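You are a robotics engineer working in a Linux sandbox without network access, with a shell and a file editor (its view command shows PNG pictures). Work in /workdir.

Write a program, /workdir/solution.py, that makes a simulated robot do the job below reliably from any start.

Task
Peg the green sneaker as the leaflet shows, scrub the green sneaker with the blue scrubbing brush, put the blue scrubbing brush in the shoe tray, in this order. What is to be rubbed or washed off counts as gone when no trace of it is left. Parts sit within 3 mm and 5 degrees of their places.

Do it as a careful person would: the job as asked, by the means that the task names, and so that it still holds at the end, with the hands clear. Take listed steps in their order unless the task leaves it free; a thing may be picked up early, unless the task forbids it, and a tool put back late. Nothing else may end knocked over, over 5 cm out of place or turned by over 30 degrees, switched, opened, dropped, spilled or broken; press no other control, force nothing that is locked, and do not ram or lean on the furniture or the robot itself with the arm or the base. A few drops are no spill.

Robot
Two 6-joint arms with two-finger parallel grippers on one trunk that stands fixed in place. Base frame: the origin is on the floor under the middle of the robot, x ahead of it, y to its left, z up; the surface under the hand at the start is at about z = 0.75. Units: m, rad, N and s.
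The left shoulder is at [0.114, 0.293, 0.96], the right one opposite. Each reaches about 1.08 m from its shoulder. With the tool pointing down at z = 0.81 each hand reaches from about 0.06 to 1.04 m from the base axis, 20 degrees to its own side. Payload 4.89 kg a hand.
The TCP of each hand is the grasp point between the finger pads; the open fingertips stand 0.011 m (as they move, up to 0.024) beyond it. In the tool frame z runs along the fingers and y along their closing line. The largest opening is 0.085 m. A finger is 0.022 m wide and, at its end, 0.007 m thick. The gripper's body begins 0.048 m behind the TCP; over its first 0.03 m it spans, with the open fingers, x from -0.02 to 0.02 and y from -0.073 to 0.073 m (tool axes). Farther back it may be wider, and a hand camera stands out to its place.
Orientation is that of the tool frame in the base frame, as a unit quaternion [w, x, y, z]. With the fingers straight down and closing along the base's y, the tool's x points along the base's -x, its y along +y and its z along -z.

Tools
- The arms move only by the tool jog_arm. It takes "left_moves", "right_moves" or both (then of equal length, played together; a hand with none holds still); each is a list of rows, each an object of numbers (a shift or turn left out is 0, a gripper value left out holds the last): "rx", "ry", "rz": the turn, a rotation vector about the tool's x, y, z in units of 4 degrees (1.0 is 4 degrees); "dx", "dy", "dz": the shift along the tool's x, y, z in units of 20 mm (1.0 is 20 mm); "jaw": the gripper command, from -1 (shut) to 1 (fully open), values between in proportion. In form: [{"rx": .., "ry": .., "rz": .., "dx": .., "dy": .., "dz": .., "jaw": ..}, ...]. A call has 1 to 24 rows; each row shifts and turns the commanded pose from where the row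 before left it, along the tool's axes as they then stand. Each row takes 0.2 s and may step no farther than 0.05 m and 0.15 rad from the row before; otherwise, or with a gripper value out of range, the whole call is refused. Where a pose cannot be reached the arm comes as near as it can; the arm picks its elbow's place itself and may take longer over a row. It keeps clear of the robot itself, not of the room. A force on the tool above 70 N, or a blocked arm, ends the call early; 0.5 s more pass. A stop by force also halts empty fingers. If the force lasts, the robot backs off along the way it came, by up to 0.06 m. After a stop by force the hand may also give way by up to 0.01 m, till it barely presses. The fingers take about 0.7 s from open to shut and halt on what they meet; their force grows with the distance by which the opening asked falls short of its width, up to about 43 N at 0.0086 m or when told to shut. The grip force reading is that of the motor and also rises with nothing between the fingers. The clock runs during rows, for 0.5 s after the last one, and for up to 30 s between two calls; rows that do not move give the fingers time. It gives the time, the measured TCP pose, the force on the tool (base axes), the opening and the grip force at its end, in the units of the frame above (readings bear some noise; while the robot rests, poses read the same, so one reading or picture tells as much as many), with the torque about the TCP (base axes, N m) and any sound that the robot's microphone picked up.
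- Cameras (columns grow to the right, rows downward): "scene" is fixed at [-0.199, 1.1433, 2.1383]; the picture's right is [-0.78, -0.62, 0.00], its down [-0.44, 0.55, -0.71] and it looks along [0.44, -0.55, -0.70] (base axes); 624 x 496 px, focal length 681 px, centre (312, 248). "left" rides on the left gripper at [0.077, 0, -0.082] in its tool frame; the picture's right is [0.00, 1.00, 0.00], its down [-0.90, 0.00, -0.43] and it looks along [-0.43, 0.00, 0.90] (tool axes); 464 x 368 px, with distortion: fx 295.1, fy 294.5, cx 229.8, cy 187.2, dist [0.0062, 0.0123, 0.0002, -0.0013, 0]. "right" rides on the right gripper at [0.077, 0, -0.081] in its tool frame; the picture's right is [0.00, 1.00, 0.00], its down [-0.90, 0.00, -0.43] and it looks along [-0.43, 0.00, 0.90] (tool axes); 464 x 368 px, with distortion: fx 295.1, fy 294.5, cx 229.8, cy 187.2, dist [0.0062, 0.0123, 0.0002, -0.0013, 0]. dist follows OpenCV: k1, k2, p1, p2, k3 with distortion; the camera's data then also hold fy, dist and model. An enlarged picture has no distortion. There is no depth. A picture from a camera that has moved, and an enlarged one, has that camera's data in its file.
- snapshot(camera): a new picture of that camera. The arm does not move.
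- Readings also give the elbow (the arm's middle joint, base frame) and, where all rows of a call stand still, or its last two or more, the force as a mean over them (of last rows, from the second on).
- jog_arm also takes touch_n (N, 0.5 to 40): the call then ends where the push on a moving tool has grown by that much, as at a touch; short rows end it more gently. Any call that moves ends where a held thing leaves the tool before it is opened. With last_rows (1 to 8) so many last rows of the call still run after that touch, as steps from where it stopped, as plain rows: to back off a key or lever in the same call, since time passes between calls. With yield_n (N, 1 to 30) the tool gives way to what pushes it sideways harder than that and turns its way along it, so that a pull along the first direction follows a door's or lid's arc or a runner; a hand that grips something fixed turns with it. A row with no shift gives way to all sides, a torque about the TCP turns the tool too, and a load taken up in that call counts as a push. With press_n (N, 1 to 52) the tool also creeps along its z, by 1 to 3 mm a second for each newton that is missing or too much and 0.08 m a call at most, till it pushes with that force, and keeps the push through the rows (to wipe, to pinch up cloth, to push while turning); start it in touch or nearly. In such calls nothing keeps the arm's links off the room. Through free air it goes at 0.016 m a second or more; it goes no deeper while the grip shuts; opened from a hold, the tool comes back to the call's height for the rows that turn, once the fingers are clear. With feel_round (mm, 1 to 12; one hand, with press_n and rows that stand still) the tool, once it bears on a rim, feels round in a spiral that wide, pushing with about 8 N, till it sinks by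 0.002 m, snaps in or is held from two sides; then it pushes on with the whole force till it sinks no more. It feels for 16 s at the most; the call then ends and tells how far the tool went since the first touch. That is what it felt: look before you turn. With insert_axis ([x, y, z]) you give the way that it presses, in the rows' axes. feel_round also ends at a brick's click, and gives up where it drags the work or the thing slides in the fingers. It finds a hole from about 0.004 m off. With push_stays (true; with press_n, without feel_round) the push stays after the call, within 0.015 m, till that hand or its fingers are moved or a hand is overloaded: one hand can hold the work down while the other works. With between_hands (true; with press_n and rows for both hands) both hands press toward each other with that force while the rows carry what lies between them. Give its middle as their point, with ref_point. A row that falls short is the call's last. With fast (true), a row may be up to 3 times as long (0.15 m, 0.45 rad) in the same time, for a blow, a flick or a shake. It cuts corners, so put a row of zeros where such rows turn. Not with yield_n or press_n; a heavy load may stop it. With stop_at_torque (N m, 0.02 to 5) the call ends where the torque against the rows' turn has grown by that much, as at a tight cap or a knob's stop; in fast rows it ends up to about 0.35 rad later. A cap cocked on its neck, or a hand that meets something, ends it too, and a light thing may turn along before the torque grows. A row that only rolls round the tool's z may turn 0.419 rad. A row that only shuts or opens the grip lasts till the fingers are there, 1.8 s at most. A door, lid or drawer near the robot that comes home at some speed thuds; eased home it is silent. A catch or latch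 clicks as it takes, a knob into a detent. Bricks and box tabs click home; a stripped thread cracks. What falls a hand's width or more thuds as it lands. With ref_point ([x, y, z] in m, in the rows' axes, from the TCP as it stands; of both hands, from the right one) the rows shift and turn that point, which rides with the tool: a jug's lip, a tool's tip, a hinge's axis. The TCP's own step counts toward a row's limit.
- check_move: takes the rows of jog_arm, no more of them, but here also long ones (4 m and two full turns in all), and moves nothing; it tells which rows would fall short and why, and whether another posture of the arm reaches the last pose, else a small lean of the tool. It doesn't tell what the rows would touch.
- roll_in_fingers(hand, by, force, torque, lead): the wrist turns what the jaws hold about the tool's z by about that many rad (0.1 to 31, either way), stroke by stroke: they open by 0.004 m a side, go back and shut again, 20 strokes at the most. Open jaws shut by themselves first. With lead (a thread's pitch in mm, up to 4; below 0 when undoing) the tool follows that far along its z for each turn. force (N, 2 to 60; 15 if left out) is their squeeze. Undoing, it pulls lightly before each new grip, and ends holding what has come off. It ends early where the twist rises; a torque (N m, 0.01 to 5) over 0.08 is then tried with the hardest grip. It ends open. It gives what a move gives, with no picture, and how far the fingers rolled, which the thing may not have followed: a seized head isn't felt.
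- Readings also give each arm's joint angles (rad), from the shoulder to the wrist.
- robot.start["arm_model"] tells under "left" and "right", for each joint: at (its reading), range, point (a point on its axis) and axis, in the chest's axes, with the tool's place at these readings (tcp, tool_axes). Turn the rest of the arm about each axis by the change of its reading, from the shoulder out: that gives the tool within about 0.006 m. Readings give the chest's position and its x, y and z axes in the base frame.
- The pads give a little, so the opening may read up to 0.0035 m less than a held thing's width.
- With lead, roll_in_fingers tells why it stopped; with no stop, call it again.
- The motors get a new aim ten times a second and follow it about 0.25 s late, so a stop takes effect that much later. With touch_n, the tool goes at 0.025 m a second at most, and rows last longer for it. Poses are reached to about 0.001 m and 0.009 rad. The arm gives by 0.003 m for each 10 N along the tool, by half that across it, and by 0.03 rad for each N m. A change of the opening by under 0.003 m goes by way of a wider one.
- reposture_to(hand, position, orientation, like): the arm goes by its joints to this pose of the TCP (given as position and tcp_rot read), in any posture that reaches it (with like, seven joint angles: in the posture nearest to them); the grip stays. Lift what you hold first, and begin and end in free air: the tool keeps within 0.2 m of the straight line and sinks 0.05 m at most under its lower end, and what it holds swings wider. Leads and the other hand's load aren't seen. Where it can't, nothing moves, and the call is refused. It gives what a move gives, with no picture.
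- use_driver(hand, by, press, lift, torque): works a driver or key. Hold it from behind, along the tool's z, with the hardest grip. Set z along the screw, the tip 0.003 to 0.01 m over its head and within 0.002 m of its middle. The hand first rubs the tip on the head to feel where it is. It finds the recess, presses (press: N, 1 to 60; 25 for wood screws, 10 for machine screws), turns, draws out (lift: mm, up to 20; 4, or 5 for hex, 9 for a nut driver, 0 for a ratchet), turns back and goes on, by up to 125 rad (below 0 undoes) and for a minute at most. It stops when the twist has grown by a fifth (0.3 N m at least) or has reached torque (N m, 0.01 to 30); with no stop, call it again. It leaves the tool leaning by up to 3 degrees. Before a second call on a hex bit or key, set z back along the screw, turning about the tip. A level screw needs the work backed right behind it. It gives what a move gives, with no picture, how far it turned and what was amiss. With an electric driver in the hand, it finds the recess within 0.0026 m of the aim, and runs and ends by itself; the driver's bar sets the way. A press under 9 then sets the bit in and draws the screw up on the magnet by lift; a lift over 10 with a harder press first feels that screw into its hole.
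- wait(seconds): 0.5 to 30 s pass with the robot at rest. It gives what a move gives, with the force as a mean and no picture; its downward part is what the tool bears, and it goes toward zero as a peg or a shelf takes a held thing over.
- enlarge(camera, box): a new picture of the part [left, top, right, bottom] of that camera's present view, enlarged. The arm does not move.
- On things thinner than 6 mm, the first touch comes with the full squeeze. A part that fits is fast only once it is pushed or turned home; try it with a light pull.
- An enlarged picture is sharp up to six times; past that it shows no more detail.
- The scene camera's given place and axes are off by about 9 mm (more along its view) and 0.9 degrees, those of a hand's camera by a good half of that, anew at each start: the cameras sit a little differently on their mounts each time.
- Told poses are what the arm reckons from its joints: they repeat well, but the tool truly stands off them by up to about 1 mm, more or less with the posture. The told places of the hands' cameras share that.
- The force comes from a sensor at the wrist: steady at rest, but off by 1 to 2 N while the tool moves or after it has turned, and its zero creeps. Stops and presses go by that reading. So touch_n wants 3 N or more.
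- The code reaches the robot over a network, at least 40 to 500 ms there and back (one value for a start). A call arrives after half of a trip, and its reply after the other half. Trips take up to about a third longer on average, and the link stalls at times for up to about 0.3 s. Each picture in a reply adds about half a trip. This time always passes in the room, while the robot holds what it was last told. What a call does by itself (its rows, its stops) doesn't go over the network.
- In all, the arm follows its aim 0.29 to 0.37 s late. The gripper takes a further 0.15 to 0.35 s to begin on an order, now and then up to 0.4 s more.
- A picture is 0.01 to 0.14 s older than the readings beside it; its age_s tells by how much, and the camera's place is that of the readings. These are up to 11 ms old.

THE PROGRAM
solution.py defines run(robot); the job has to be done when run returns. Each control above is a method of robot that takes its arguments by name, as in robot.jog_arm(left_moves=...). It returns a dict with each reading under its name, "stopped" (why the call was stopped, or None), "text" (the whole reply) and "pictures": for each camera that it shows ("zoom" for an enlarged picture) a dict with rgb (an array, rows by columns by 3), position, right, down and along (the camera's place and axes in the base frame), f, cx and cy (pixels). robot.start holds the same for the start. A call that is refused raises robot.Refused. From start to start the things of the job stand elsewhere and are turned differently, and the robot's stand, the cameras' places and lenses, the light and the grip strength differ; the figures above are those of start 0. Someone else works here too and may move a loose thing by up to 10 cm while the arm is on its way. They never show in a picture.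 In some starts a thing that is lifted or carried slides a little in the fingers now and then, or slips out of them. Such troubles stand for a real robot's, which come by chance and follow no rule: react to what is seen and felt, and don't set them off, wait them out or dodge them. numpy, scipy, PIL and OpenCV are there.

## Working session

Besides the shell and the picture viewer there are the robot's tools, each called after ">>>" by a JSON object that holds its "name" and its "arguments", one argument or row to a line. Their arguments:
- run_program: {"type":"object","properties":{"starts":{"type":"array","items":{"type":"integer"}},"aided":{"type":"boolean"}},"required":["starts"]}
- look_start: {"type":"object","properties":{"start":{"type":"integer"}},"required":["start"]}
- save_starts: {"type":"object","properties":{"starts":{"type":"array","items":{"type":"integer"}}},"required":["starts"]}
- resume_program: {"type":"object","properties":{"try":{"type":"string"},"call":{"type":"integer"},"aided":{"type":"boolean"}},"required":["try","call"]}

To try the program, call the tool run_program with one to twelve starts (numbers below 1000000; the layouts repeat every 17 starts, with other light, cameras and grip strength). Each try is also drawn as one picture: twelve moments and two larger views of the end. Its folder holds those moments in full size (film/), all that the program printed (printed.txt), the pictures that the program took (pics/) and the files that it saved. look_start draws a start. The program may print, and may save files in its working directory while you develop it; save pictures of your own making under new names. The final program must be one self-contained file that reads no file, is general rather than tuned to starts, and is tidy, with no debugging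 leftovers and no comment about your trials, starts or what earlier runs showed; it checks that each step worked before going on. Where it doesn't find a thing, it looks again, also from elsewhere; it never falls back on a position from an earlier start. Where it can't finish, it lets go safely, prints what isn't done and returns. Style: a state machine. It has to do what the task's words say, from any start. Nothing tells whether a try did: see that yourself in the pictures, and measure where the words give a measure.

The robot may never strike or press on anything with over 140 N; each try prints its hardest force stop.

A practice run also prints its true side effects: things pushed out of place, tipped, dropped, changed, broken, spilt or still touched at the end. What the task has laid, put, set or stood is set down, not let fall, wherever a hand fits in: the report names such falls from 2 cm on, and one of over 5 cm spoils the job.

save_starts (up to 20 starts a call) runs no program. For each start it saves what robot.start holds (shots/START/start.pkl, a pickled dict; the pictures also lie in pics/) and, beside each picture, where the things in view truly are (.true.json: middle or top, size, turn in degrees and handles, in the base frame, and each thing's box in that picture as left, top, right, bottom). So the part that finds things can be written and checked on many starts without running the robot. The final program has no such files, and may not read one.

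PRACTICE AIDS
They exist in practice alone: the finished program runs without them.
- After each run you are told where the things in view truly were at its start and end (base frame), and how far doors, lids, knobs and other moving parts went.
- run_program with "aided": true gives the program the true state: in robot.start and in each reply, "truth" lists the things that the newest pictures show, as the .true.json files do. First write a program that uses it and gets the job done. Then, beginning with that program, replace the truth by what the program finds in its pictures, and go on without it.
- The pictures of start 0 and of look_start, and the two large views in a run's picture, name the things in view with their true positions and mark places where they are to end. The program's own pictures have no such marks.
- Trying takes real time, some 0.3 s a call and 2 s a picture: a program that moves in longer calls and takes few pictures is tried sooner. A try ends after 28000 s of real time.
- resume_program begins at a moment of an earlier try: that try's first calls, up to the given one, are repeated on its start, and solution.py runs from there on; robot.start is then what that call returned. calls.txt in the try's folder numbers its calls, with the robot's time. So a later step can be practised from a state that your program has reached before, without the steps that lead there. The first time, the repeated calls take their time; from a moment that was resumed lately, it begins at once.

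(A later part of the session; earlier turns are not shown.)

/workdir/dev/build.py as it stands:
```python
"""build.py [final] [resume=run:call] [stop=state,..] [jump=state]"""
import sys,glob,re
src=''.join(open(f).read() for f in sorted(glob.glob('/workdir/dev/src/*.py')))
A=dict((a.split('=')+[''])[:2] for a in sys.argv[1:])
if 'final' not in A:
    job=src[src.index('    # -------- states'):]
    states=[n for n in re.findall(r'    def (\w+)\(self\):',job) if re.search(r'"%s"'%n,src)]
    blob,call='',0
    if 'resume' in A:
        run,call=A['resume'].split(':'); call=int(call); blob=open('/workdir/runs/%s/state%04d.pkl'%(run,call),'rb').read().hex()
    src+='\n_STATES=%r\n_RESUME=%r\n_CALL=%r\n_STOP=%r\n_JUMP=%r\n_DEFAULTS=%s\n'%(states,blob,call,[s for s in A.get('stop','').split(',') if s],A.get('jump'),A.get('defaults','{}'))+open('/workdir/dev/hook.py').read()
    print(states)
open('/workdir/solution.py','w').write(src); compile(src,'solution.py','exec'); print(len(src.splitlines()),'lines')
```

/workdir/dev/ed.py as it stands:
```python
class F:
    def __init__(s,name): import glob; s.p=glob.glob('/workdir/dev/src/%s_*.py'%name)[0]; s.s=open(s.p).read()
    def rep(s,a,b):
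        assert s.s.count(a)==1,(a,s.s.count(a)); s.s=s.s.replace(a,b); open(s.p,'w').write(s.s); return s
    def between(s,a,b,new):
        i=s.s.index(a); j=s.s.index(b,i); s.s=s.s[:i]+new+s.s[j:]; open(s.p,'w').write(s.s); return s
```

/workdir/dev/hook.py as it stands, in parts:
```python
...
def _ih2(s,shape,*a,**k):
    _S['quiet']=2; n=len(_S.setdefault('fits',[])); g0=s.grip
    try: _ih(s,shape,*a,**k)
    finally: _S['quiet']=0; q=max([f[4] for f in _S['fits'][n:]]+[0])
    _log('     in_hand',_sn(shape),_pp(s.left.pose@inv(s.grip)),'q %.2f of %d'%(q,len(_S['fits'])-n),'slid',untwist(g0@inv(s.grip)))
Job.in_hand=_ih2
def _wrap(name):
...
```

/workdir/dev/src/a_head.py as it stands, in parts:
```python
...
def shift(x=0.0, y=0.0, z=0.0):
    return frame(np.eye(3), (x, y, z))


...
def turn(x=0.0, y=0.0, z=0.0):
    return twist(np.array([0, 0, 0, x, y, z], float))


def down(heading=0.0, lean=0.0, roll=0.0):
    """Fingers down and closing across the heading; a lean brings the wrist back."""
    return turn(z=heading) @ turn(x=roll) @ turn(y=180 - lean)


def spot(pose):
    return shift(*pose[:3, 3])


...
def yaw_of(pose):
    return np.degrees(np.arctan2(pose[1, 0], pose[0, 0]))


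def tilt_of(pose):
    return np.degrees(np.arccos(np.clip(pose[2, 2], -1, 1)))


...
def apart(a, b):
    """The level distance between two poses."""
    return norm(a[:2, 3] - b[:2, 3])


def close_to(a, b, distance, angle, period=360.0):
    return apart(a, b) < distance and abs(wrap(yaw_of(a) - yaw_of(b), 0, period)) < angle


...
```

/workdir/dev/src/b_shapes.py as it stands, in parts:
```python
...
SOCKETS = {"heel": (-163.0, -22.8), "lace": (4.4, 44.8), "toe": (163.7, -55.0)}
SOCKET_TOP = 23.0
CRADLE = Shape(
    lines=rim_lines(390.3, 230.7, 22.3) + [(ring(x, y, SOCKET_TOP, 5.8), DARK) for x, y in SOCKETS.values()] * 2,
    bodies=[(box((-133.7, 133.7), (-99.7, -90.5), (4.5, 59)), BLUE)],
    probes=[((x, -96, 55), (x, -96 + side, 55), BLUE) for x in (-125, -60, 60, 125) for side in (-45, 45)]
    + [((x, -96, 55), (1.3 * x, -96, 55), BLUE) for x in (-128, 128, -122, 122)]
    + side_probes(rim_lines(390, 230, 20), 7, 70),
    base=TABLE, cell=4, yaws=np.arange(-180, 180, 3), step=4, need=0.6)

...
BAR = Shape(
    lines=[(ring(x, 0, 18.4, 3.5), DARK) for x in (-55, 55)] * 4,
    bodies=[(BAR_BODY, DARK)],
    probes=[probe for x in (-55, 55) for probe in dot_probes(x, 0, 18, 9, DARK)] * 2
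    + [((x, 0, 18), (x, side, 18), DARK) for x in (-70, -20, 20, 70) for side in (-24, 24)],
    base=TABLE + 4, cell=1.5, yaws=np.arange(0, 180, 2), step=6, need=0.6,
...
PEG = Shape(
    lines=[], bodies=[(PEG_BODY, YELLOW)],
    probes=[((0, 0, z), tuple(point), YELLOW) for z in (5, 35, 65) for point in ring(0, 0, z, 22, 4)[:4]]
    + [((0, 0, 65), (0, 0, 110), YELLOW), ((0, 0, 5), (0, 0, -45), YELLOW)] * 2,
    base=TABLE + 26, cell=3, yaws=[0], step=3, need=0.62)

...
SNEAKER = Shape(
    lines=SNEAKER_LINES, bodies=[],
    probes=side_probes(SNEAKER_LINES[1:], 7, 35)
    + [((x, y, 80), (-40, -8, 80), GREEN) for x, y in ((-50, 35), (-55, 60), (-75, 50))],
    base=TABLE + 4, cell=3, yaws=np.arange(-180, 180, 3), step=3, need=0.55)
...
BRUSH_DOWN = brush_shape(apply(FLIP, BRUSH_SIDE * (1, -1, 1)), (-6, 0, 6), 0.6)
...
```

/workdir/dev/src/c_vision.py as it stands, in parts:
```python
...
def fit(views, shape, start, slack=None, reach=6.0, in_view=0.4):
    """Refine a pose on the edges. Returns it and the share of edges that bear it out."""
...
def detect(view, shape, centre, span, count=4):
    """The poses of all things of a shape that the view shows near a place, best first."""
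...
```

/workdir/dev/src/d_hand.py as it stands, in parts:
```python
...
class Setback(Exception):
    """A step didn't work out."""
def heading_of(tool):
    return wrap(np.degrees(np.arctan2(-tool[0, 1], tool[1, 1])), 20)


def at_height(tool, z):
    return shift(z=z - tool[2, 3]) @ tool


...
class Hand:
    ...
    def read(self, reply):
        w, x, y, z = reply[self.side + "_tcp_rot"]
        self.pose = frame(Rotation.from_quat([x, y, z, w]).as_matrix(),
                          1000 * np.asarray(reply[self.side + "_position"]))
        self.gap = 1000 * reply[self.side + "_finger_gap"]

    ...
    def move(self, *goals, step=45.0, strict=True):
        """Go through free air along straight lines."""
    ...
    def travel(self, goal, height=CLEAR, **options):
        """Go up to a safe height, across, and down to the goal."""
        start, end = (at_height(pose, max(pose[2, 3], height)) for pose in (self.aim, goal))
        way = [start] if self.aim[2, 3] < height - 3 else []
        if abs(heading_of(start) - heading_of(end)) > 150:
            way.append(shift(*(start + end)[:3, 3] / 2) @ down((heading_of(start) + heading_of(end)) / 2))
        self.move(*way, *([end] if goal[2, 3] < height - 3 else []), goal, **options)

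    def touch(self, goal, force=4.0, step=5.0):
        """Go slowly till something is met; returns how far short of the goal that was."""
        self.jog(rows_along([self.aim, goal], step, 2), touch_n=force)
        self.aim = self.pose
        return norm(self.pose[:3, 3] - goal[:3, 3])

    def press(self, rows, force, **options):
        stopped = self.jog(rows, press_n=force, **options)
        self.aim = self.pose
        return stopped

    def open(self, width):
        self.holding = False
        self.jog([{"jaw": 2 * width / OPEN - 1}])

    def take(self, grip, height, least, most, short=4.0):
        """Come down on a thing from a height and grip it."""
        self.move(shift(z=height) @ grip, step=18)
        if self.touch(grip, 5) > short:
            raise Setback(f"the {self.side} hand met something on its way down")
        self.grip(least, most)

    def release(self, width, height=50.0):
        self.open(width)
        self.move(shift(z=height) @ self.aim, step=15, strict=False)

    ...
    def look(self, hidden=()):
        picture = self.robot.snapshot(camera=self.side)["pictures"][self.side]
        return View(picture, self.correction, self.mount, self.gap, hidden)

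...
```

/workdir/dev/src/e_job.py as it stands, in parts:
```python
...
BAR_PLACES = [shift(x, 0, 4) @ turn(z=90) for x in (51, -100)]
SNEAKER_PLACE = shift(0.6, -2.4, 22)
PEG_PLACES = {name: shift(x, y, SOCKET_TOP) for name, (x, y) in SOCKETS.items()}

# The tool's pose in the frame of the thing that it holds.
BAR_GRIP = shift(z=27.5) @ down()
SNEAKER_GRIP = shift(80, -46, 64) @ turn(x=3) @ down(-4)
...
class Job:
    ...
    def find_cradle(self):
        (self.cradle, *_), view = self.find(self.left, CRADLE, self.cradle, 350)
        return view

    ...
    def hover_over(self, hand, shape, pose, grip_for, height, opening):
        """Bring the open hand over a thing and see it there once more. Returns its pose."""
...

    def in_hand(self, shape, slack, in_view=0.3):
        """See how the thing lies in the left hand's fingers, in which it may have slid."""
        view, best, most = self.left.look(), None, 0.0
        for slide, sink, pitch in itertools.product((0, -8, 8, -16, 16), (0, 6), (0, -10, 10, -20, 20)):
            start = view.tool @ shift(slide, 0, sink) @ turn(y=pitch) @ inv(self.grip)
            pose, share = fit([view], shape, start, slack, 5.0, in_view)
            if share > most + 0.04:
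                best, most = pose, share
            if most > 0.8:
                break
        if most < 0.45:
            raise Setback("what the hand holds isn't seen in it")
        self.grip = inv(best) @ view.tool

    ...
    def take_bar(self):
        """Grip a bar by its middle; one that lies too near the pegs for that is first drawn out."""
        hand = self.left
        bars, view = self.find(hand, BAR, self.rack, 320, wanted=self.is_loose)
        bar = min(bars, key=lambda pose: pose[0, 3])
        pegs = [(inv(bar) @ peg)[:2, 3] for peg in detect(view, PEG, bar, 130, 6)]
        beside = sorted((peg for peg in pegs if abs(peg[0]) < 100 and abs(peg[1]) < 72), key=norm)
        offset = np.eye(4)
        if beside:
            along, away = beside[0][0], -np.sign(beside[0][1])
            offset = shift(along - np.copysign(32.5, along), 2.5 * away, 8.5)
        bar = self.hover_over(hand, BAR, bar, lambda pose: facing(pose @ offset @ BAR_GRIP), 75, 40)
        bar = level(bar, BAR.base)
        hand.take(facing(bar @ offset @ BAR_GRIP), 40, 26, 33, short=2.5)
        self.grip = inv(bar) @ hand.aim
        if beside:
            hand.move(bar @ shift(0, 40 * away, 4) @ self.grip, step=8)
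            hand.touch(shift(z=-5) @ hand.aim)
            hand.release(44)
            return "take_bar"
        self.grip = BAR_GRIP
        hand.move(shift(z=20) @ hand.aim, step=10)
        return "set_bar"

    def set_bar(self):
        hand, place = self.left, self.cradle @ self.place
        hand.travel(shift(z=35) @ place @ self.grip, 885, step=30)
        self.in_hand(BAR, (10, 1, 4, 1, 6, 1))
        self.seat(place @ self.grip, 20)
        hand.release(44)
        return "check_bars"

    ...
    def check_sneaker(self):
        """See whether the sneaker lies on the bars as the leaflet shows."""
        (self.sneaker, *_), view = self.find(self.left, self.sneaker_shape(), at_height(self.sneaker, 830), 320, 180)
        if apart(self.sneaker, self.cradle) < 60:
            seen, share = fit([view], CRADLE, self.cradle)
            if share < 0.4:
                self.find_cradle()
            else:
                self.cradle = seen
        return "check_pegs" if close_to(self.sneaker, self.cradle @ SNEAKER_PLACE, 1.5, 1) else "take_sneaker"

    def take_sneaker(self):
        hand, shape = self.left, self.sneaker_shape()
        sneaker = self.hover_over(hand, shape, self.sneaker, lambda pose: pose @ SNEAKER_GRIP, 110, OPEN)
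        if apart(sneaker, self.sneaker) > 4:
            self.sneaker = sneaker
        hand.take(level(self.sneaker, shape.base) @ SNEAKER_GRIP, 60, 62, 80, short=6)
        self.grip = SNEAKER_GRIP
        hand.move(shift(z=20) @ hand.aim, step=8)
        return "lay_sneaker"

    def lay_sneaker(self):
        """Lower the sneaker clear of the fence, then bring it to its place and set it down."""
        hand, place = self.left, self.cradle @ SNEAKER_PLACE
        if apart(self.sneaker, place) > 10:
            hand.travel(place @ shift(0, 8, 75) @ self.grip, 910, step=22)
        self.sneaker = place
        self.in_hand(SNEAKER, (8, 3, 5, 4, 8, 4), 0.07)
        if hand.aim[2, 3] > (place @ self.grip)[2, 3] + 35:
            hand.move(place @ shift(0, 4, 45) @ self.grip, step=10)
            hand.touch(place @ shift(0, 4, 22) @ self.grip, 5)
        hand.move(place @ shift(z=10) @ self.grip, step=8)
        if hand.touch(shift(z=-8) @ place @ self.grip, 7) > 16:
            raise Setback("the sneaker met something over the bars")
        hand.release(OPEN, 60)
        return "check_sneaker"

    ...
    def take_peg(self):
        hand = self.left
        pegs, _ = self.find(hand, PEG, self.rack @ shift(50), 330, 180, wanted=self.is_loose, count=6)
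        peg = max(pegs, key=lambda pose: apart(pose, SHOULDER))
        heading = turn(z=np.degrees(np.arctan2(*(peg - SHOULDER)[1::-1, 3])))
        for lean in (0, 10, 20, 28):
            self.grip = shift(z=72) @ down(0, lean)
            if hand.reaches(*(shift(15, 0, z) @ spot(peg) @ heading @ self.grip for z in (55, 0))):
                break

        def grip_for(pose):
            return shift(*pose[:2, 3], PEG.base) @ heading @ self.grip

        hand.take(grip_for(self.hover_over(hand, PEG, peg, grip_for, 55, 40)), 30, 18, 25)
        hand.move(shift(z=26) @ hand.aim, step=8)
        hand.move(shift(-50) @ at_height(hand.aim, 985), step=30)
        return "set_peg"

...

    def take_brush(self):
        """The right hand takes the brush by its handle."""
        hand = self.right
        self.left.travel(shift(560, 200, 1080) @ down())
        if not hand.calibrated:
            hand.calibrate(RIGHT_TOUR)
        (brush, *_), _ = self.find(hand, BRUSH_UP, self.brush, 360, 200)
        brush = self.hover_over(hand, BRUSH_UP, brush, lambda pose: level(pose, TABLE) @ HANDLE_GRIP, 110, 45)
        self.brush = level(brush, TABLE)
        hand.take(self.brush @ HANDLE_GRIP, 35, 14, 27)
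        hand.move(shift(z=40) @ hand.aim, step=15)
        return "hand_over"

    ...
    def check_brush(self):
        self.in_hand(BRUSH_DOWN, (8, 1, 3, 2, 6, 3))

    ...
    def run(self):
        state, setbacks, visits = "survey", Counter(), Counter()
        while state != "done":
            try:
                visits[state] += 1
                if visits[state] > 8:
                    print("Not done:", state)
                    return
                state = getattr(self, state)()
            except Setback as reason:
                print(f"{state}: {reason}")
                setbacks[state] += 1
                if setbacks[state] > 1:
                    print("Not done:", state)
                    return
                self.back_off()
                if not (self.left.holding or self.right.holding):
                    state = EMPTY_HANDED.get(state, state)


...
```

View /tmp/m.png

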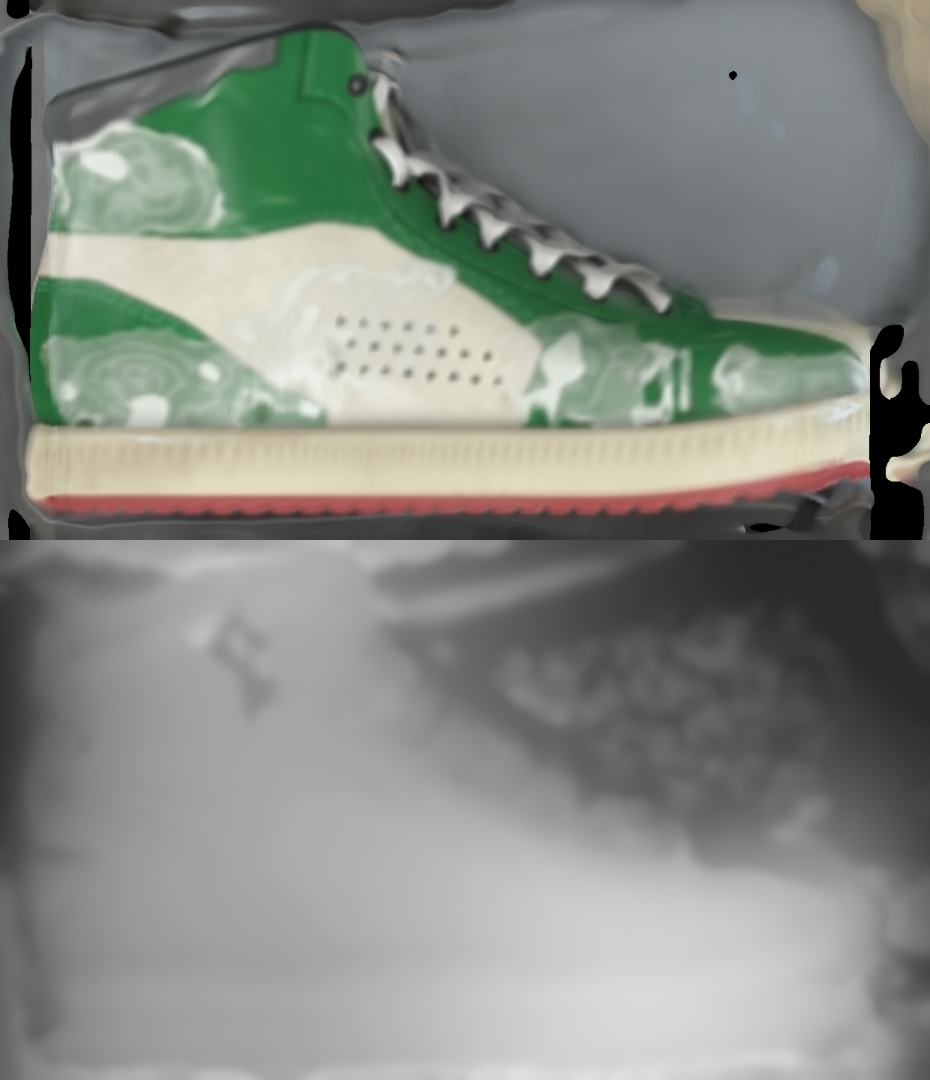

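```bash
cd /workdir/dev && cat > /tmp/e.py <<'E'
exec(open('/workdir/dev/ed.py').read())
b=F('b')
b.rep("step=4, need=0.6)","step=4, need=0.52)")
b.rep("yaws=[0], step=3, need=0.62)","yaws=[0], step=3, need=0.85)")
e=F('e')
e.rep("SNEAKER_PLACE = shift(0.6, -2.4, 22)","SNEAKER_PLACE = shift(0.4, -2.6, 22)")
e.rep("BAR_GRIP = shift(z=27.5) @ down()","BAR_GRIP = shift(z=25) @ down()")
e.rep("""SOCKET_TOP) for name, (x, y) in SOCKETS.items()}
""","""SOCKET_TOP) for name, (x, y) in SOCKETS.items()}
# The way round the sneaker to each socket: a point to pass and the side from which to come.
PEG_ROUTES = {"heel": ((-180, 130), (-9, 0)), "lace": ((55, 135), (5, 8)), "toe": ((180, 130), (9, 0))}
""")
e.between("    def in_hand(","    # -------- states",'''    def in_hand(self, shape, slack, trials, in_view=0.3):
        """See how the thing lies in the left hand's fingers, in which it may have slid."""
        view, best, most = self.left.look(), None, 0.0
        for pitch, slide, sink in itertools.product((0, -10, 10, -20, 20), *trials):
            start = view.tool @ turn(y=pitch) @ inv(self.grip) @ shift(slide, 0, -sink)
            pose, share = fit([view], shape, start, slack, 5.0, in_view)
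            if share > most + 0.04:
                best, most = pose, share
            if most > shape.need + 0.1:
                break
        if most < 0.45:
            raise Setback("what the hand holds isn't seen in it")
        self.grip = inv(best) @ view.tool
        return best

    def seat(self, goal, depth):
        """Lower a part, which goes on by a depth, and push it home."""
        hand = self.left
        above = shift(z=depth + 9) @ goal
        downward = {"insert_axis": (-goal[2, :3]).tolist()}
        hand.move(above, step=10)
        hand.touch(shift(z=-8) @ goal, 5)
        if depth / 2 < hand.pose[2, 3] - goal[2, 3] < depth + 6:
            hand.press([{}] * 4, 12, feel_round=4, **downward)
        if hand.pose[2, 3] - goal[2, 3] > depth / 2:
            hand.move(above, step=10)
            raise Setback("the part doesn't go home")
        hand.press([{}] * 6, 12, **downward)

''')
e.rep("2.5 * away, 8.5)","2.5 * away, 11)")
e.rep('''        hand.move(shift(z=20) @ hand.aim, step=10)
        return "set_bar"''','''        hand.move(shift(z=20) @ hand.aim, step=10)
        return "set_bar"''')
e.between("        hand.travel(shift(z=35) @ place @ self.grip, 885","        hand.release(44)\n        return \"check_bars\"",'''        hand.travel(place @ shift(4, 0, 43) @ self.grip, 822, step=30)
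        self.in_hand(BAR, (10, 1, 4, 1, 6, 1), ((0, -8, 8), (0, 6)))
        self.seat(place @ self.grip, 12)
''')
e.between("        if apart(self.sneaker, self.cradle) < 60:\n            seen","    def take_sneaker",'''        if apart(self.sneaker, self.cradle) < 60:
            self.cradle = next(iter(detect(view, CRADLE, self.cradle, 120)), self.cradle)
        return "check_pegs" if close_to(self.sneaker, self.cradle @ SNEAKER_PLACE, 1.9, 1) else "take_sneaker"

''')
e.between("        hand, place = self.left, self.cradle @ SNEAKER_PLACE\n","        hand.move(place @ shift(z=10)",'''        hand, place = self.left, self.cradle @ SNEAKER_PLACE @ shift(1.5, 0.5)
        if apart(self.sneaker, place) > 10:
            turned = spot(self.sneaker) @ turn(z=yaw_of(place)) @ self.grip
            hand.travel(at_height(turned, 893), 893, step=22)
            hand.move(at_height(place @ shift(y=14) @ self.grip, 893), step=22)
        self.sneaker = place
        self.in_hand(SNEAKER, (8, 3, 5, 4, 8, 4), ((0, -8, 8), (0, 8, 16)), 0.07)
        if hand.aim[2, 3] > (place @ self.grip)[2, 3] + 35:
            hand.move(place @ shift(0, 5, 48) @ self.grip, step=10)
            hand.touch(place @ shift(0, 4, 22) @ self.grip, 5)
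''')
e.rep("self.grip = shift(z=72) @ down(0, lean)","self.grip = shift(z=70 if self.place == \"lace\" else 58) @ down(0, lean)")
e.between("        hand.take(grip_for(self.hover_over(hand, PEG","    def take_brush",'''        hand.take(grip_for(self.hover_over(hand, PEG, peg, grip_for, 68, 36)), 42, 18, 25)
        hand.move(shift(z=26) @ hand.aim, step=8)
        hand.move(shift(-50, 0, 22) @ hand.aim, step=25)
        return "set_peg"

    def set_peg(self):
        """Carry the peg low, round the sneaker, to its socket."""
        hand, (by, aside) = self.left, PEG_ROUTES[self.place]
        side = (45 if self.place == "lace" else 0) + (180 if self.place != "heel" and tilt_of(self.grip) < 167 else 0)
        place = self.cradle @ PEG_PLACES[self.place] @ turn(z=side)
        beside = self.cradle @ shift(*aside, 48) @ inv(self.cradle) @ place
        if apart(hand.aim, place) > 40:
            hand.travel(self.cradle @ shift(*by, SOCKET_TOP + 48) @ turn(z=side) @ self.grip, 0, step=30)
        hand.move(beside @ self.grip, step=20)
        self.check_peg()
        hand.move(beside @ self.grip, step=10)
        self.seat(place @ self.grip, 18.5)
        if apart(self.check_peg(), place) > 5:
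            hand.move(shift(z=40) @ hand.aim, step=8)
            self.find_cradle()
            raise Setback("the peg is beside its socket")
        hand.release(30, 75)
        return "check_pegs"

    def check_peg(self):
        return self.in_hand(PEG, (1.5, 0.7, 12, 0.7, 1.5, 0.01), ((0,), (0, 8, 16)))

''')
e.rep("self.in_hand(BRUSH_DOWN, (8, 1, 3, 2, 6, 3))","self.in_hand(BRUSH_DOWN, (8, 1, 3, 2, 6, 3), ((0, -8, 8, -16, 16), (0, 6)))")
e.rep("if setbacks[state] > 1:","if setbacks[state] > 2:")
d=F('d')
d.rep('''        if abs(heading_of(start) - heading_of(end)) > 150:
            way.append(shift(*(start + end)[:3, 3] / 2) @ down((heading_of(start) + heading_of(end)) / 2))
''','''        swing = heading_of(end) - heading_of(start)
        if abs(swing) > 150:
            way.append(shift(*(end - start)[:3, 3] / 2) @ spot(start) @ turn(z=swing / 2) @ inv(spot(start)) @ start)
''')
E
python /tmp/e.py && python build.py
```

```text
['survey', 'check_bars', 'take_bar', 'set_bar', 'check_sneaker', 'take_sneaker', 'lay_sneaker', 'check_pegs', 'take_peg', 'set_peg', 'take_brush', 'hand_over', 'scrub', 'inspect', 'stow']
1041 lines
```

```bash
cd /workdir/dev && cat > /tmp/e.py <<'E'
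exec(open('/workdir/dev/ed.py').read())
e=F('e')
e.between("# The way round the sneaker","# The tool's pose in the frame",'''# The way round the sneaker to each socket: a point to pass, the side from which to come, and the
# turn that keeps the wrist and the camera on that side.
PEG_ROUTES = {"heel": ((-180, 130), (-9, 0), 0), "lace": ((55, 135), (5, 8), 220), "toe": ((180, 130), (9, 0), 180)}

''')
e.between("        hand, (by, aside) =","        place = self.cradle @ PEG_PLACES","        hand, (by, aside, side) = self.left, PEG_ROUTES[self.place]\n")
e.between("        for pitch, slide, sink in","        if most < 0.45",'''        for pitch in (0, -10, 10, -20, 20):
            for slide, sink in itertools.product(*trials):
                start = view.tool @ turn(y=pitch) @ inv(self.grip) @ shift(slide, 0, -sink)
                pose, share = fit([view], shape, start, slack, 5.0, in_view)
                if share > most + 0.03:
                    best, most = pose, share
            if most > 0.75:
                break
''')
E
python /tmp/e.py && python build.py
```

```text
['survey', 'check_bars', 'take_bar', 'set_bar', 'check_sneaker', 'take_sneaker', 'lay_sneaker', 'check_pegs', 'take_peg', 'set_peg', 'take_brush', 'hand_over', 'scrub', 'inspect', 'stow']
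1042 lines
```

>>> {"name": "run_program", "arguments": {
  "starts": [28,36,43,45],
  "aided": true
}}

```text
start 28: the program crashed; ended at 203 s after 115 calls; force stops 0; side effects: cradle peg2 is still touched; picture: runs/023_start28/film.png
truly, at the start (base frame, m): scrubbing cradle middle [0.588, 0.075, 0.779], turned -90.0 degrees; rest bar middle [0.769, 0.173, 0.763], turned -3.0 degrees; rest bar middle [0.823, 0.17, 0.763], turned -3.0 degrees; holding peg middle [0.878, 0.231, 0.802], turned -93.0 degrees; holding peg middle [0.875, 0.167, 0.802], turned -93.0 degrees; holding peg middle [0.871, 0.102, 0.802], turned -93.0 degrees; green sneaker middle [0.652, 0.401, 0.804], turned 180.0 degrees; blue scrubbing brush middle [0.594, -0.424, 0.765], turned -86.0 degrees; shoe tray top [0.651, 0.402, 0.754], turned 90.0 degrees; new stud middle [0.632, 0.573, 0.776], turned -90.0 degrees; new stud middle [0.578, 0.573, 0.776], turned -90.0 degrees; shoe tray middle [0.651, 0.402, 0.756], turned 90.0 degrees; new stud middle [0.632, 0.627, 0.776], turned -90.0 degrees; new stud middle [0.578, 0.627, 0.776], turned -90.0 degrees; stud block middle [0.605, 0.6, 0.759], turned -90.0 degrees
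truly, at the end (base frame, m): scrubbing cradle middle [0.588, 0.075, 0.779], turned -90.0 degrees; rest bar middle [0.588, 0.175, 0.763], turned 90.0 degrees; holding peg middle [0.565, 0.238, 0.8], turned -169.0 degrees; green sneaker middle [0.585, 0.074, 0.822], turned -90.0 degrees; blue scrubbing brush middle [0.594, -0.424, 0.765], turned -86.0 degrees; shoe tray middle [0.652, 0.401, 0.756], turned 90.0 degrees; peg board middle [0.823, 0.17, 0.763], turned -93.0 degrees; soap pump middle [0.699, -0.548, 0.912], slid to -0.0 (shut 0.0, open 0.01); pump top middle [0.698, -0.544, 0.823], turned -90.0 degrees; new stud middle [0.578, 0.573, 0.776], turned -90.0 degrees; black-bristled shoe brush middle [0.781, -0.031, 0.768], turned -108.0 degrees; right red sneaker middle [0.735, -0.297, 0.801], turned -41.0 degrees; stud block middle [0.605, 0.6, 0.759], turned -90.0 degrees; soap pump bottle middle [0.698, -0.544, 0.813], turned -90.0 degrees; white cleaner spray button middle [0.792, -0.539, 0.856], slid to -0.0 (shut 0.0, open 0.004); clear spray cap middle [0.792, -0.539, 0.848], turned -90.0 degrees
truly, parts that move: soap pump slides from 0 (shut) to 10 (open) mm: -0 at the start, -0 to -0 on the way, -0 at the end; white cleaner spray button slides from 0 (shut) to 4 (open) mm: -0 at the start, -0 to -0 on the way, -0 at the end
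Traceback (most recent call last):
  File "solution.py", line 1040, in run
    try: job.run()
         ~~~~~~~^^
  File "solution.py", line 942, in run
    state = getattr(self, state)()
  File "solution.py", line 1024, in g
    try: return f(s)
                ~^^^
  File "solution.py", line 821, in set_peg
    if apart(self.check_peg(), place) > 5:
       ~~~~~^^^^^^^^^^^^^^^^^^^^^^^^^
  File "solution.py", line 75, in apart
    return norm(a[:2, 3] - b[:2, 3])
                ~^^^^^^^
TypeError: 'NoneType' object is not subscriptable

start 36: the program crashed; ended at 211 s after 128 calls; force stops 0; side effects: green sneaker is still touched; cradle peg2 is still touched; picture: runs/023_start36/film.png
truly, at the start (base frame, m): scrubbing cradle middle [0.656, -0.026, 0.779], turned -92.0 degrees; rest bar middle [0.831, 0.07, 0.763], turned 0.0 degrees; rest bar middle [0.885, 0.07, 0.763], turned 0.0 degrees; holding peg middle [0.937, 0.135, 0.802], turned -90.0 degrees; holding peg middle [0.937, 0.07, 0.802], turned -90.0 degrees; holding peg middle [0.937, 0.005, 0.802], turned -90.0 degrees; green sneaker middle [0.71, 0.296, 0.804], turned 0.0 degrees; blue scrubbing brush middle [0.609, -0.554, 0.765], turned -101.0 degrees; new stud middle [0.628, 0.473, 0.776], turned -90.0 degrees
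truly, at the end (base frame, m): scrubbing cradle middle [0.654, -0.025, 0.779], turned -91.0 degrees; rest bar middle [0.653, -0.076, 0.763], turned 89.0 degrees; rest bar middle [0.655, 0.075, 0.763], turned 88.0 degrees; holding peg middle [0.937, 0.135, 0.802], turned -90.0 degrees; holding peg middle [0.937, 0.07, 0.802], turned -90.0 degrees; holding peg middle [0.635, 0.139, 0.801], turned -163.0 degrees; green sneaker middle [0.652, -0.027, 0.822], turned -92.0 degrees; blue scrubbing brush middle [0.609, -0.554, 0.765], turned -101.0 degrees; shoe tray middle [0.709, 0.297, 0.756], turned -90.0 degrees; peg board middle [0.886, 0.07, 0.763], turned -90.0 degrees; black-bristled shoe brush middle [0.831, -0.13, 0.768], turned -108.0 degrees; right red sneaker middle [0.785, -0.396, 0.801], turned -41.0 degrees; soap pump middle [0.749, -0.648, 0.912], slid to -0.0 (shut 0.0, open 0.01); pump top middle [0.748, -0.644, 0.823], turned -90.0 degrees; cradle leaflet middle [1.073, 0.194, 0.883], turned -89.0 degrees; beige rag middle [0.942, 0.445, 0.765], its own corners [[0.95, 0.466, 0.753], [1.07, 0.462, 0.777], [0.898, 0.31, 0.771], [0.843, 0.529, 0.757]], 54% lying open
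truly, parts that move: soap pump slides from 0 (shut) to 10 (open) mm: -0 at the start, -0 to -0 on the way, -0 at the end
Traceback (most recent call last):
  File "solution.py", line 1040, in run
    try: job.run()
         ~~~~~~~^^
  File "solution.py", line 942, in run
    state = getattr(self, state)()
  File "solution.py", line 1024, in g
    try: return f(s)
                ~^^^
  File "solution.py", line 821, in set_peg
    if apart(self.check_peg(), place) > 5:
       ~~~~~^^^^^^^^^^^^^^^^^^^^^^^^^
  File "solution.py", line 75, in apart
    return norm(a[:2, 3] - b[:2, 3])
                ~^^^^^^^
TypeError: 'NoneType' object is not subscriptable

start 43: the program ran to its end; ended at 367 s after 189 calls; force stops 0; side effects: none; picture: runs/023_start43/film.png
truly, at the start (base frame, m): scrubbing cradle middle [0.551, 0.167, 0.779], turned -90.0 degrees; rest bar middle [0.727, 0.246, 0.763], turned -176.0 degrees; rest bar middle [0.795, 0.27, 0.763], turned 1.0 degrees; holding peg middle [0.847, 0.336, 0.802], turned -89.0 degrees; holding peg middle [0.847, 0.271, 0.802], turned -89.0 degrees; holding peg middle [0.848, 0.206, 0.802], turned -89.0 degrees; green sneaker middle [0.593, 0.52, 0.804], turned -1.0 degrees; blue scrubbing brush middle [0.539, -0.353, 0.765], turned -111.0 degrees; soap pump middle [0.649, -0.448, 0.912], slid to -0.0 (shut 0.0, open 0.01); pump top middle [0.648, -0.444, 0.823], turned -90.0 degrees; red water dipper middle [0.564, -0.599, 0.812], turned -113.0 degrees; soap pump bottle middle [0.648, -0.444, 0.813], turned -90.0 degrees; white spray cap middle [0.739, -0.482, 0.867], turned -102.0 degrees; white cleaner spray button middle [0.742, -0.439, 0.856], slid to -0.0 (shut 0.0, open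 0.004); clear spray cap middle [0.742, -0.439, 0.848], turned -90.0 degrees; waterproofing spray can middle [0.739, -0.482, 0.805], turned -102.0 degrees
truly, at the end (base frame, m): scrubbing cradle middle [0.551, 0.167, 0.779], turned -90.0 degrees; rest bar middle [0.552, 0.115, 0.763], turned -90.0 degrees; rest bar middle [0.551, 0.267, 0.763], turned 91.0 degrees; holding peg middle [0.847, 0.336, 0.802], turned -89.0 degrees; holding peg middle [0.848, 0.271, 0.802], turned -89.0 degrees; holding peg middle [0.848, 0.206, 0.802], turned -89.0 degrees; green sneaker middle [0.548, 0.164, 0.822], turned -90.0 degrees; blue scrubbing brush middle [0.539, -0.353, 0.765], turned -111.0 degrees; shoe tray top [0.592, 0.52, 0.754], turned -91.0 degrees; soap pump middle [0.649, -0.448, 0.912], slid to -0.0 (shut 0.0, open 0.01); black-bristled shoe brush middle [0.731, 0.069, 0.768], turned -108.0 degrees; pump top middle [0.648, -0.444, 0.823], turned -90.0 degrees; brass wire brush middle [0.722, -0.101, 0.76], turned -83.0 degrees; soap pump bottle middle [0.648, -0.444, 0.813], turned -90.0 degrees; red water dipper middle [0.564, -0.599, 0.812], turned -113.0 degrees; black detail brush middle [0.745, -0.124, 0.76], turned -85.0 degrees
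truly, parts that move: soap pump slides from 0 (shut) to 10 (open) mm: -0 at the start, -0 to -0 on the way, -0 at the end; white cleaner spray button slides from 0 (shut) to 4 (open) mm: -0 at the start, -0 to -0 on the way, -0 at the end
Not done: check_sneaker

start 45: the program ran to its end; ended at 149 s after 92 calls; force stops 0; side effects: none; picture: runs/023_start45/film.png
truly, at the start (base frame, m): scrubbing cradle middle [0.588, 0.075, 0.779], turned -90.0 degrees; rest bar middle [0.769, 0.173, 0.763], turned -3.0 degrees; rest bar middle [0.823, 0.17, 0.763], turned -3.0 degrees; holding peg middle [0.878, 0.231, 0.802], turned -93.0 degrees; holding peg middle [0.875, 0.167, 0.802], turned -93.0 degrees; holding peg middle [0.871, 0.102, 0.802], turned -93.0 degrees; green sneaker middle [0.652, 0.401, 0.804], turned 180.0 degrees; blue scrubbing brush middle [0.594, -0.424, 0.765], turned -86.0 degrees; new stud middle [0.578, 0.573, 0.776], turned -90.0 degrees; shoe tray middle [0.651, 0.402, 0.756], turned 90.0 degrees; new stud middle [0.632, 0.573, 0.776], turned -90.0 degrees; new stud middle [0.578, 0.627, 0.776], turned -90.0 degrees; stud block middle [0.605, 0.6, 0.759], turned -90.0 degrees; new stud middle [0.632, 0.627, 0.776], turned -90.0 degrees
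truly, at the end (base frame, m): scrubbing cradle middle [0.588, 0.075, 0.779], turned -90.0 degrees; rest bar middle [0.725, 0.137, 0.777], turned 88.0 degrees; rest bar middle [0.588, 0.023, 0.763], turned 90.0 degrees; holding peg middle [0.879, 0.231, 0.802], turned -93.0 degrees; holding peg middle [0.875, 0.167, 0.802], turned -93.0 degrees; holding peg middle [0.871, 0.102, 0.802], turned -93.0 degrees; green sneaker middle [0.652, 0.401, 0.804], turned 180.0 degrees; blue scrubbing brush middle [0.594, -0.424, 0.765], turned -86.0 degrees; peg board middle [0.823, 0.17, 0.763], turned -93.0 degrees; black-bristled shoe brush middle [0.781, -0.031, 0.768], turned -108.0 degrees; shoe tray middle [0.651, 0.402, 0.756], turned 90.0 degrees; left black boot middle [0.976, -0.047, 0.835], turned 1.0 degrees; soap pump middle [0.699, -0.548, 0.912], slid to -0.0 (shut 0.0, open 0.01); brass wire brush middle [0.772, -0.201, 0.76], turned -83.0 degrees; pump top middle [0.698, -0.544, 0.823], turned -90.0 degrees; cradle leaflet middle [1.032, 0.323, 0.883], turned -89.0 degrees
truly, parts that move: soap pump slides from 0 (shut) to 10 (open) mm: -0 at the start, -0 to -0 on the way, -0 at the end
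set_bar: the left hand lost what it held
take_bar: the thing is no longer where it was seen
take_bar: the thing is no longer where it was seen
take_bar: the thing is no longer where it was seen
Not done: take_bar
```

```bash
cd /workdir/dev && sed -i 's/    try: _ih(s,shape,\*a,\*\*k)/    try: res=_ih(s,shape,*a,**k)/; s/^Job.in_hand=_ih2/    return res\nJob.in_hand=_ih2/' hook.py && W=175 ./lg 023_start43 70 125 | grep -v "fit.*q 0\.[0-4]" | head -75; W=175 ./lg 023_start45 52 66 | grep -v "fit.*q 0\.[0-4]\|PEG"
```

```text
 70 131.7 jog l 6 [ 568.3 166.8 1007.6] F [0.2,0.7,-0.6] M [-0.12,0.05,-0.01] gap 0.0444 0.1 
 71 131.7 fit CRADLE (550.5 166.5 749.7 | yaw -89.9 tilt 0.1) q 0.91 d [ 0. 0.1 -0.3 0.1 -0.1 0. ]
 71 131.7 fit CRADLE (550.5 166.5 749.7 | yaw -89.9 tilt 0.1) q 0.91 d [-4. -3.9 -0.3 0.1 -0.1 0.1]
 71 131.7 fit BAR (551.4 266.5 752.5 | yaw 0.2 tilt 0.1) q 0.90 d [ 1.1 -0. -1. 0. 0. 0.1]
 71 131.7 fit BAR (551.4 114.7 753.2 | yaw 0.2 tilt 0.1) q 0.85 d [ 0.8 -0.9 -0.6 0. 0. 0.1]
 71 131.7 STATE check_sneaker
 72 135.1 jog l 7 [ 673.9 421. 1057.3] F [-0.3,-0.1,-0.2] M [0.01,-0.06,-0.02] gap 0.0444 0.1 
 74 137.9 jog l 4 [ 580. 426.1 1120.7] F [0.6,-0.7,-0.9] M [0.12,0.07,-0.06] gap 0.0444 0.1 
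 75 137.9 fit SNEAKER (592.6 519.4 754.5 | yaw -1.3 tilt 0.1) q 0.88 d [-9.4 3.4 0.5 0. 0. -1.3]
 75 137.9 STATE take_sneaker
 76 141.2 jog l 1 1.0 [ 580.1 426.1 1120.6] F [0.5,-1.1,-0.9] M [0.17,0.08,-0.08] gap 0.0851 0.1 
 77 143.4 jog l 6 [671.8 471.8 928.3] F [0.5,-0.3,-0.6] M [0.04,0.06,0.0] gap 0.0851 0.0 
 78 143.4 fit SNEAKER (592.1 519.5 754.5 | yaw -1.5 tilt 0.1) q 0.83 d [-0.6 0.1 -0. -0. 0. -0.2]
 79 145.6 jog l 3 [671.5 471.8 877.5] F [0.3,0.2,-0.3] M [-0.02,0.04,0.01] gap 0.0851 0.1 
 80 149.1 jog l 12 {'touch_n': 5} [672.1 471.5 817. ] F [0.2,-0.8,0.2] M [0.1,0.02,-0.01] gap 0.0851 0.0 
 81 151.5 jog l 1 -1.0 [672.3 470.8 819.5] F [1.1,-0.6,3.4] M [0.16,-0.06,-0.04] gap 0.071 21.2 
 82 153.1 jog l 3 [671.6 470.8 836.2] F [0.2,-0.4,-4.9] M [0.01,-0.36,-0.03] gap 0.0692 17.2 
 82 153.1 STATE lay_sneaker
 83 158.6 jog l 22 [546.2 439.3 894. ] F [0.9,-1.3,-5.2] M [-0.11,0.05,-0.11] gap 0.0688 21.5 
 84 163.0 jog l 17 [516.1 85.1 893.9] F [0.4,-0.8,-4.9] M [-0.22,0.0,-0.13] gap 0.0688 20.8 
 85 163.0 in_hand SNEAKER (561.2 162.9 820.5 | yaw -86.9 tilt 3.7) q 0.80 of 9 slid [ 1.7 -1.1 -9.1 -1.8 -3. 3.2]
 86 165.2 jog l 2 [501.9 85.7 888.6] F [1.1,-1.7,-5.4] M [-0.03,0.1,-0.14] gap 0.0688 21.4 
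 87 167.4 jog l 6 {'touch_n': 5} [500.5 85.7 861.9] F [-0.2,-0.3,-3.5] M [-0.34,0.05,0.01] gap 0.0688 21.4 
 88 169.0 jog l 2 [497.7 85.1 848.8] F [-0.7,-0.3,-4.0] M [-0.34,-0.01,-0.01] gap 0.0688 21.5 
 89 170.8 jog l 4 {'touch_n': 7} [497.7 85.1 838.4] F [-0.3,-1.1,-1.5] M [-0.14,-0.14,-0.09] gap 0.0688 21.1 row 4 (left touch 
 90 172.5 jog l 1 1.0 [497.9 85.2 838.5] F [-0.7,-0.3,0.3] M [0.04,-0.12,0.01] gap 0.0851 0.1 
 91 174.5 jog l 5 [497.5 85.9 898.1] F [0.3,0.6,0.2] M [-0.09,0.05,-0.01] gap 0.0851 0.1 
 91 174.5 STATE check_sneaker
 92 178.5 jog l 15 [ 572.9 166.5 1056.2] F [-1.1,1.8,0.4] M [-0.32,-0.11,0.14] gap 0.0851 0.1 
 93 178.5 fit SNEAKER (546.6 164.6 772.4 | yaw -90.9 tilt 0.0) q 0.85 d [ 0. -1.8 0.4 -0. -0. -1. ]
 93 178.5 fit SNEAKER (546.6 164.6 772.4 | yaw -90.9 tilt 0.0) q 0.85 d [-3. 1.2 0.4 -0. -0. -0.9]
 93 178.5 fit CRADLE (550.1 166.6 750.7 | yaw -89.9 tilt 0.1) q 0.63 d [-0.1 -0.4 0.7 0.1 -0. 0. ]
 93 178.5 fit CRADLE (550.1 166.6 750.7 | yaw -89.9 tilt 0.1) q 0.63 d [-4.1 -4.4 0.7 0.1 -0. 0.1]
 93 178.5 STATE take_sneaker
 94 180.8 jog l 1 1.0 [ 572.8 166.3 1056.2] F [-1.3,1.6,0.2] M [-0.27,-0.15,0.13] gap 0.0851 0.1 
 95 184.5 jog l 13 [499.8 86. 945.6] F [0.4,0.2,0.8] M [-0.02,0.02,0.0] gap 0.0851 0.1 
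 96 184.5 fit SNEAKER (547.1 165.2 772.5 | yaw -91.0 tilt 0.1) q 0.78 d [-0.6 0.5 0.2 -0. -0. -0.1]
 97 186.7 jog l 3 [499.4 85.2 895.7] F [-0.3,0.2,0.4] M [-0.02,-0.07,0.01] gap 0.0851 0.0 
 98 190.1 jog l 12 {'touch_n': 5} [499.3 85.8 835.6] F [-0.6,-0.2,0.1] M [0.04,-0.06,0.02] gap 0.0851 0.1 
 99 192.6 jog l 1 -1.0 [498.8 84.6 837.5] F [-3.0,-2.5,4.5] M [0.04,0.03,0.06] gap 0.0707 20.8 
 100 194.4 jog l 3 [499.5 85.2 855.7] F [-0.4,-0.5,-4.8] M [-0.3,0.01,0.0] gap 0.0696 19.3 
 100 194.4 STATE lay_sneaker
 101 194.4 in_hand SNEAKER (546.7 164.3 785.4 | yaw -89.6 tilt 2.2) q 0.83 of 9 slid [-0.3 0.4 -5.5 -1.9 -0.3 1.1]
 102 196.4 jog l 1 [497.5 85. 850.6] F [0.0,0.2,-4.2] M [-0.41,0.05,0.0] gap 0.0692 18.6 
 103 198.3 jog l 4 {'touch_n': 7} [497.9 84. 838.9] F [0.1,-0.5,-2.6] M [-0.1,-0.04,0.06] gap 0.0692 18.0 row 4 (left touch 
 104 199.9 jog l 1 1.0 [498.1 85.3 839.2] F [0.4,0.0,-0.2] M [0.0,0.09,0.02] gap 0.0851 0.1 
 105 201.9 jog l 5 [497.5 85.4 898.5] F [0.4,-0.6,-0.8] M [0.07,0.05,0.02] gap 0.0851 0.1 
 105 201.9 STATE check_sneaker
 106 205.7 jog l 14 [ 571.4 167.8 1056.5] F [-0.4,0.4,0.4] M [-0.12,-0.02,0.13] gap 0.0851 0.0 
 107 205.7 fit SNEAKER (547.0 164.0 772.1 | yaw -90.3 tilt 0.0) q 0.85 d [ 0.7 -1. 0.1 -0. -0. -0.4]
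 107 205.7 fit SNEAKER (547.0 164.0 772.1 | yaw -90.3 tilt 0.0) q 0.85 d [-2.3 2. 0.1 -0. -0. -0.3]
 107 205.7 fit CRADLE (550.6 166.6 750.2 | yaw -89.9 tilt 0.2) q 0.61 d [-0. 0.5 0.2 0.1 -0.1 -0. ]
 107 205.7 fit CRADLE (550.6 166.6 750.2 | yaw -89.9 tilt 0.2) q 0.61 d [-0. -3.5 0.2 0.1 -0.1 0.1]
 107 205.7 STATE take_sneaker
 108 208.1 jog l 1 1.0 [ 571.6 167.6 1056.3] F [-0.5,0.4,0.3] M [-0.13,-0.01,0.14] gap 0.0847 0.1 
 109 211.7 jog l 13 [501.2 85.3 946.2] F [0.1,-0.3,0.6] M [0.05,0.01,0.0] gap 0.0847 0.1 
 110 211.7 fit SNEAKER (547.1 164.5 772.2 | yaw -90.2 tilt 0.1) q 0.77 d [-0.4 0.1 0. -0. -0. 0. ]
 111 214.1 jog l 3 [500.7 85.1 896.3] F [0.0,-1.0,0.7] M [0.16,0.01,0.03] gap 0.0847 0.1 
 112 217.7 jog l 13 {'touch_n': 5} [500.7 84.9 836.6] F [0.0,0.3,-0.2] M [-0.04,0.01,-0.03] gap 0.0847 0.0 
 113 220.1 jog l 1 -1.0 [500.3 83.5 838.5] F [-3.4,-1.9,4.2] M [0.05,0.04,0.04] gap 0.0699 21.3 
 114 222.0 jog l 3 [501.2 84.5 856.4] F [-0.1,0.3,-5.0] M [-0.41,0.02,-0.03] gap 0.0692 19.5 
 114 222.0 STATE lay_sneaker
 115 222.0 in_hand SNEAKER (546.4 160.5 785.0 | yaw -89.3 tilt 3.6) q 0.80 of 9 slid [ 3.5 -0.5 -6.6 -2.6 -1.8 0.7]
 116 224.2 jog l 2 [499.6 86.7 848.3] F [0.0,0.3,-4.3] M [-0.42,0.04,-0.04] gap 0.0692 19.0 
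 117 226.0 jog l 4 {'touch_n': 7} [498.8 86.3 839. ] F [-0.5,0.5,-3.2] M [-0.31,0.09,-0.01] gap 0.0688 18.4 row 4 (left touch 
 118 227.6 jog l 1 1.0 [498.8 86.2 839.1] F [-0.3,0.0,-0.2] M [0.0,-0.05,-0.02] gap 0.0851 0.0 
 119 229.4 jog l 4 [498.3 87.5 899. ] F [-0.6,0.0,-0.7] M [0.01,-0.1,-0.02] gap 0.0851 0.0 
 119 229.4 STATE check_sneaker
 120 233.2 jog l 14 [ 571.9 165.7 1057.5] F [-0.6,1.0,-0.9] M [-0.21,-0.02,0.11] gap 0.0851 0.1 
 121 233.2 fit SNEAKER (546.7 167.9 772.2 | yaw -89.8 tilt 0.0) q 0.84 d [-3.2 -1.8 0.2 -0. -0. 0.1]
 121 233.2 fit SNEAKER (546.7 167.9 772.2 | yaw -89.8 tilt 0.0) q 0.84 d [-3.2 1.2 0.2 -0. -0. 0.2]
 121 233.2 fit CRADLE (550.4 166.5 750.6 | yaw -89.9 tilt 0.2) q 0.63 d [ 0.1 -0.3 0.6 0.1 -0.1 0. ]
 121 233.2 fit CRADLE (550.4 166.5 750.6 | yaw -89.9 tilt 0.2) q 0.63 d [ 4.1 -0.3 0.6 0.1 -0.1 0.1]
 121 233.2 STATE take_sneaker
 122 235.5 jog l 1 1.0 [ 571.9 165.6 1057.5] F [-0.9,0.9,-0.6] M [-0.2,-0.06,0.13] gap 0.0851 0.0 
 52 89.9 jog l 2 [781.4 171.9 818.8] F [-0.1,-0.6,0.6] M [0.07,-0.02,0.01] gap 0.04 0.0 
 53 92.4 jog l 8 {'touch_n': 5} [781.3 172.1 778.8] F [-0.6,0.2,0.7] M [-0.03,-0.08,0.02] gap 0.04 0.0 
 54 94.1 jog l 1 -1.0 [781.2 172.1 778.8] F [-0.8,0.5,1.7] M [0.18,-0.02,0.08] gap 0.03 42.8 
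 55 95.7 jog l 3 [781.2 172. 799. ] F [-0.7,0.3,-0.9] M [-0.04,-0.11,-0.03] gap 0.03 42.7 
 55 95.7 STATE set_bar
 56 100.0 jog l 17 [591.8 25.1 821.2] F [-4.7,1.8,0.5] M [-0.3,-0.57,0.03] gap 0.03 42.6 
 57 100.0 in_hand BAR (592.7 25.8 796.3 | yaw -0.4 tilt 0.7) q 0.84 of 6 slid [ 0.8 0.5 0.1 -0.1 -0.3 -0.1]
 58 102.2 jog l 3 [587.1 23.8 799.5] F [-5.2,1.8,0.5] M [-0.32,-0.62,0.07] gap 0.03 42.5 
 59 104.2 jog l 6 {'touch_n': 5} [587.2 23.9 779.1] F [0.5,-0.6,-0.2] M [0.05,-0.04,-0.02] gap 0.03 42.5 row 6 (left touch 
 60 106.3 jog l 6 {'press_n': 12,'insert_axis': [-0.0,-0.0,1.0]} [587.2 23.7 778.9] F [-2.6,1.6,13.0] M [0.07,0.69,-0.21] gap 0.03 42.8 
 61 108.3 jog l 1 0.03529411764705892 [587.1 23.8 778.9] F [-0.6,0.6,0.2] M [-0.07,-0.09,-0.01] gap 0.044 0.0 
 62 110.0 jog l 4 [587.2 24.7 823.1] F [-0.1,0.0,-0.5] M [0.01,-0.02,-0.03] gap 0.044 0.1 
 63 111.0 jog l 1 [587.5 23.5 829.5] F [-0.1,0.0,-0.6] M [0.0,-0.02,-0.04] gap 0.044 0.2 
 63 111.0 STATE check_bars
 64 112.9 jog l 5 [ 605.1 74.3 1007.6] F [0.2,-0.1,0.5] M [0.01,0.0,-0.02] gap 0.044 0.1 
 65 112.9 fit CRADLE (588.1 75.6 750.2 | yaw -89.9 tilt 0.1) q 0.90 d [-0.3 0.2 0.2 0.1 0. 0. ]
 65 112.9 fit CRADLE (588.1 75.6 750.2 | yaw -89.9 tilt 0.1) q 0.90 d [ 3.7 -3.8 0.2 0.1 0. 0.1]
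 65 112.9 fit BAR (588.6 24.1 753.9 | yaw 0.1 tilt 0.1) q 0.76 d [ 0.4 -0.5 -0.3 0.1 0. 0. ]
 65 112.9 STATE take_bar
 66 115.9 jog l 6 [841.4 167.8 997.7] F [-0.2,-0.9,0.1] M [0.12,-0.02,-0.05] gap 0.044 0.0 
```

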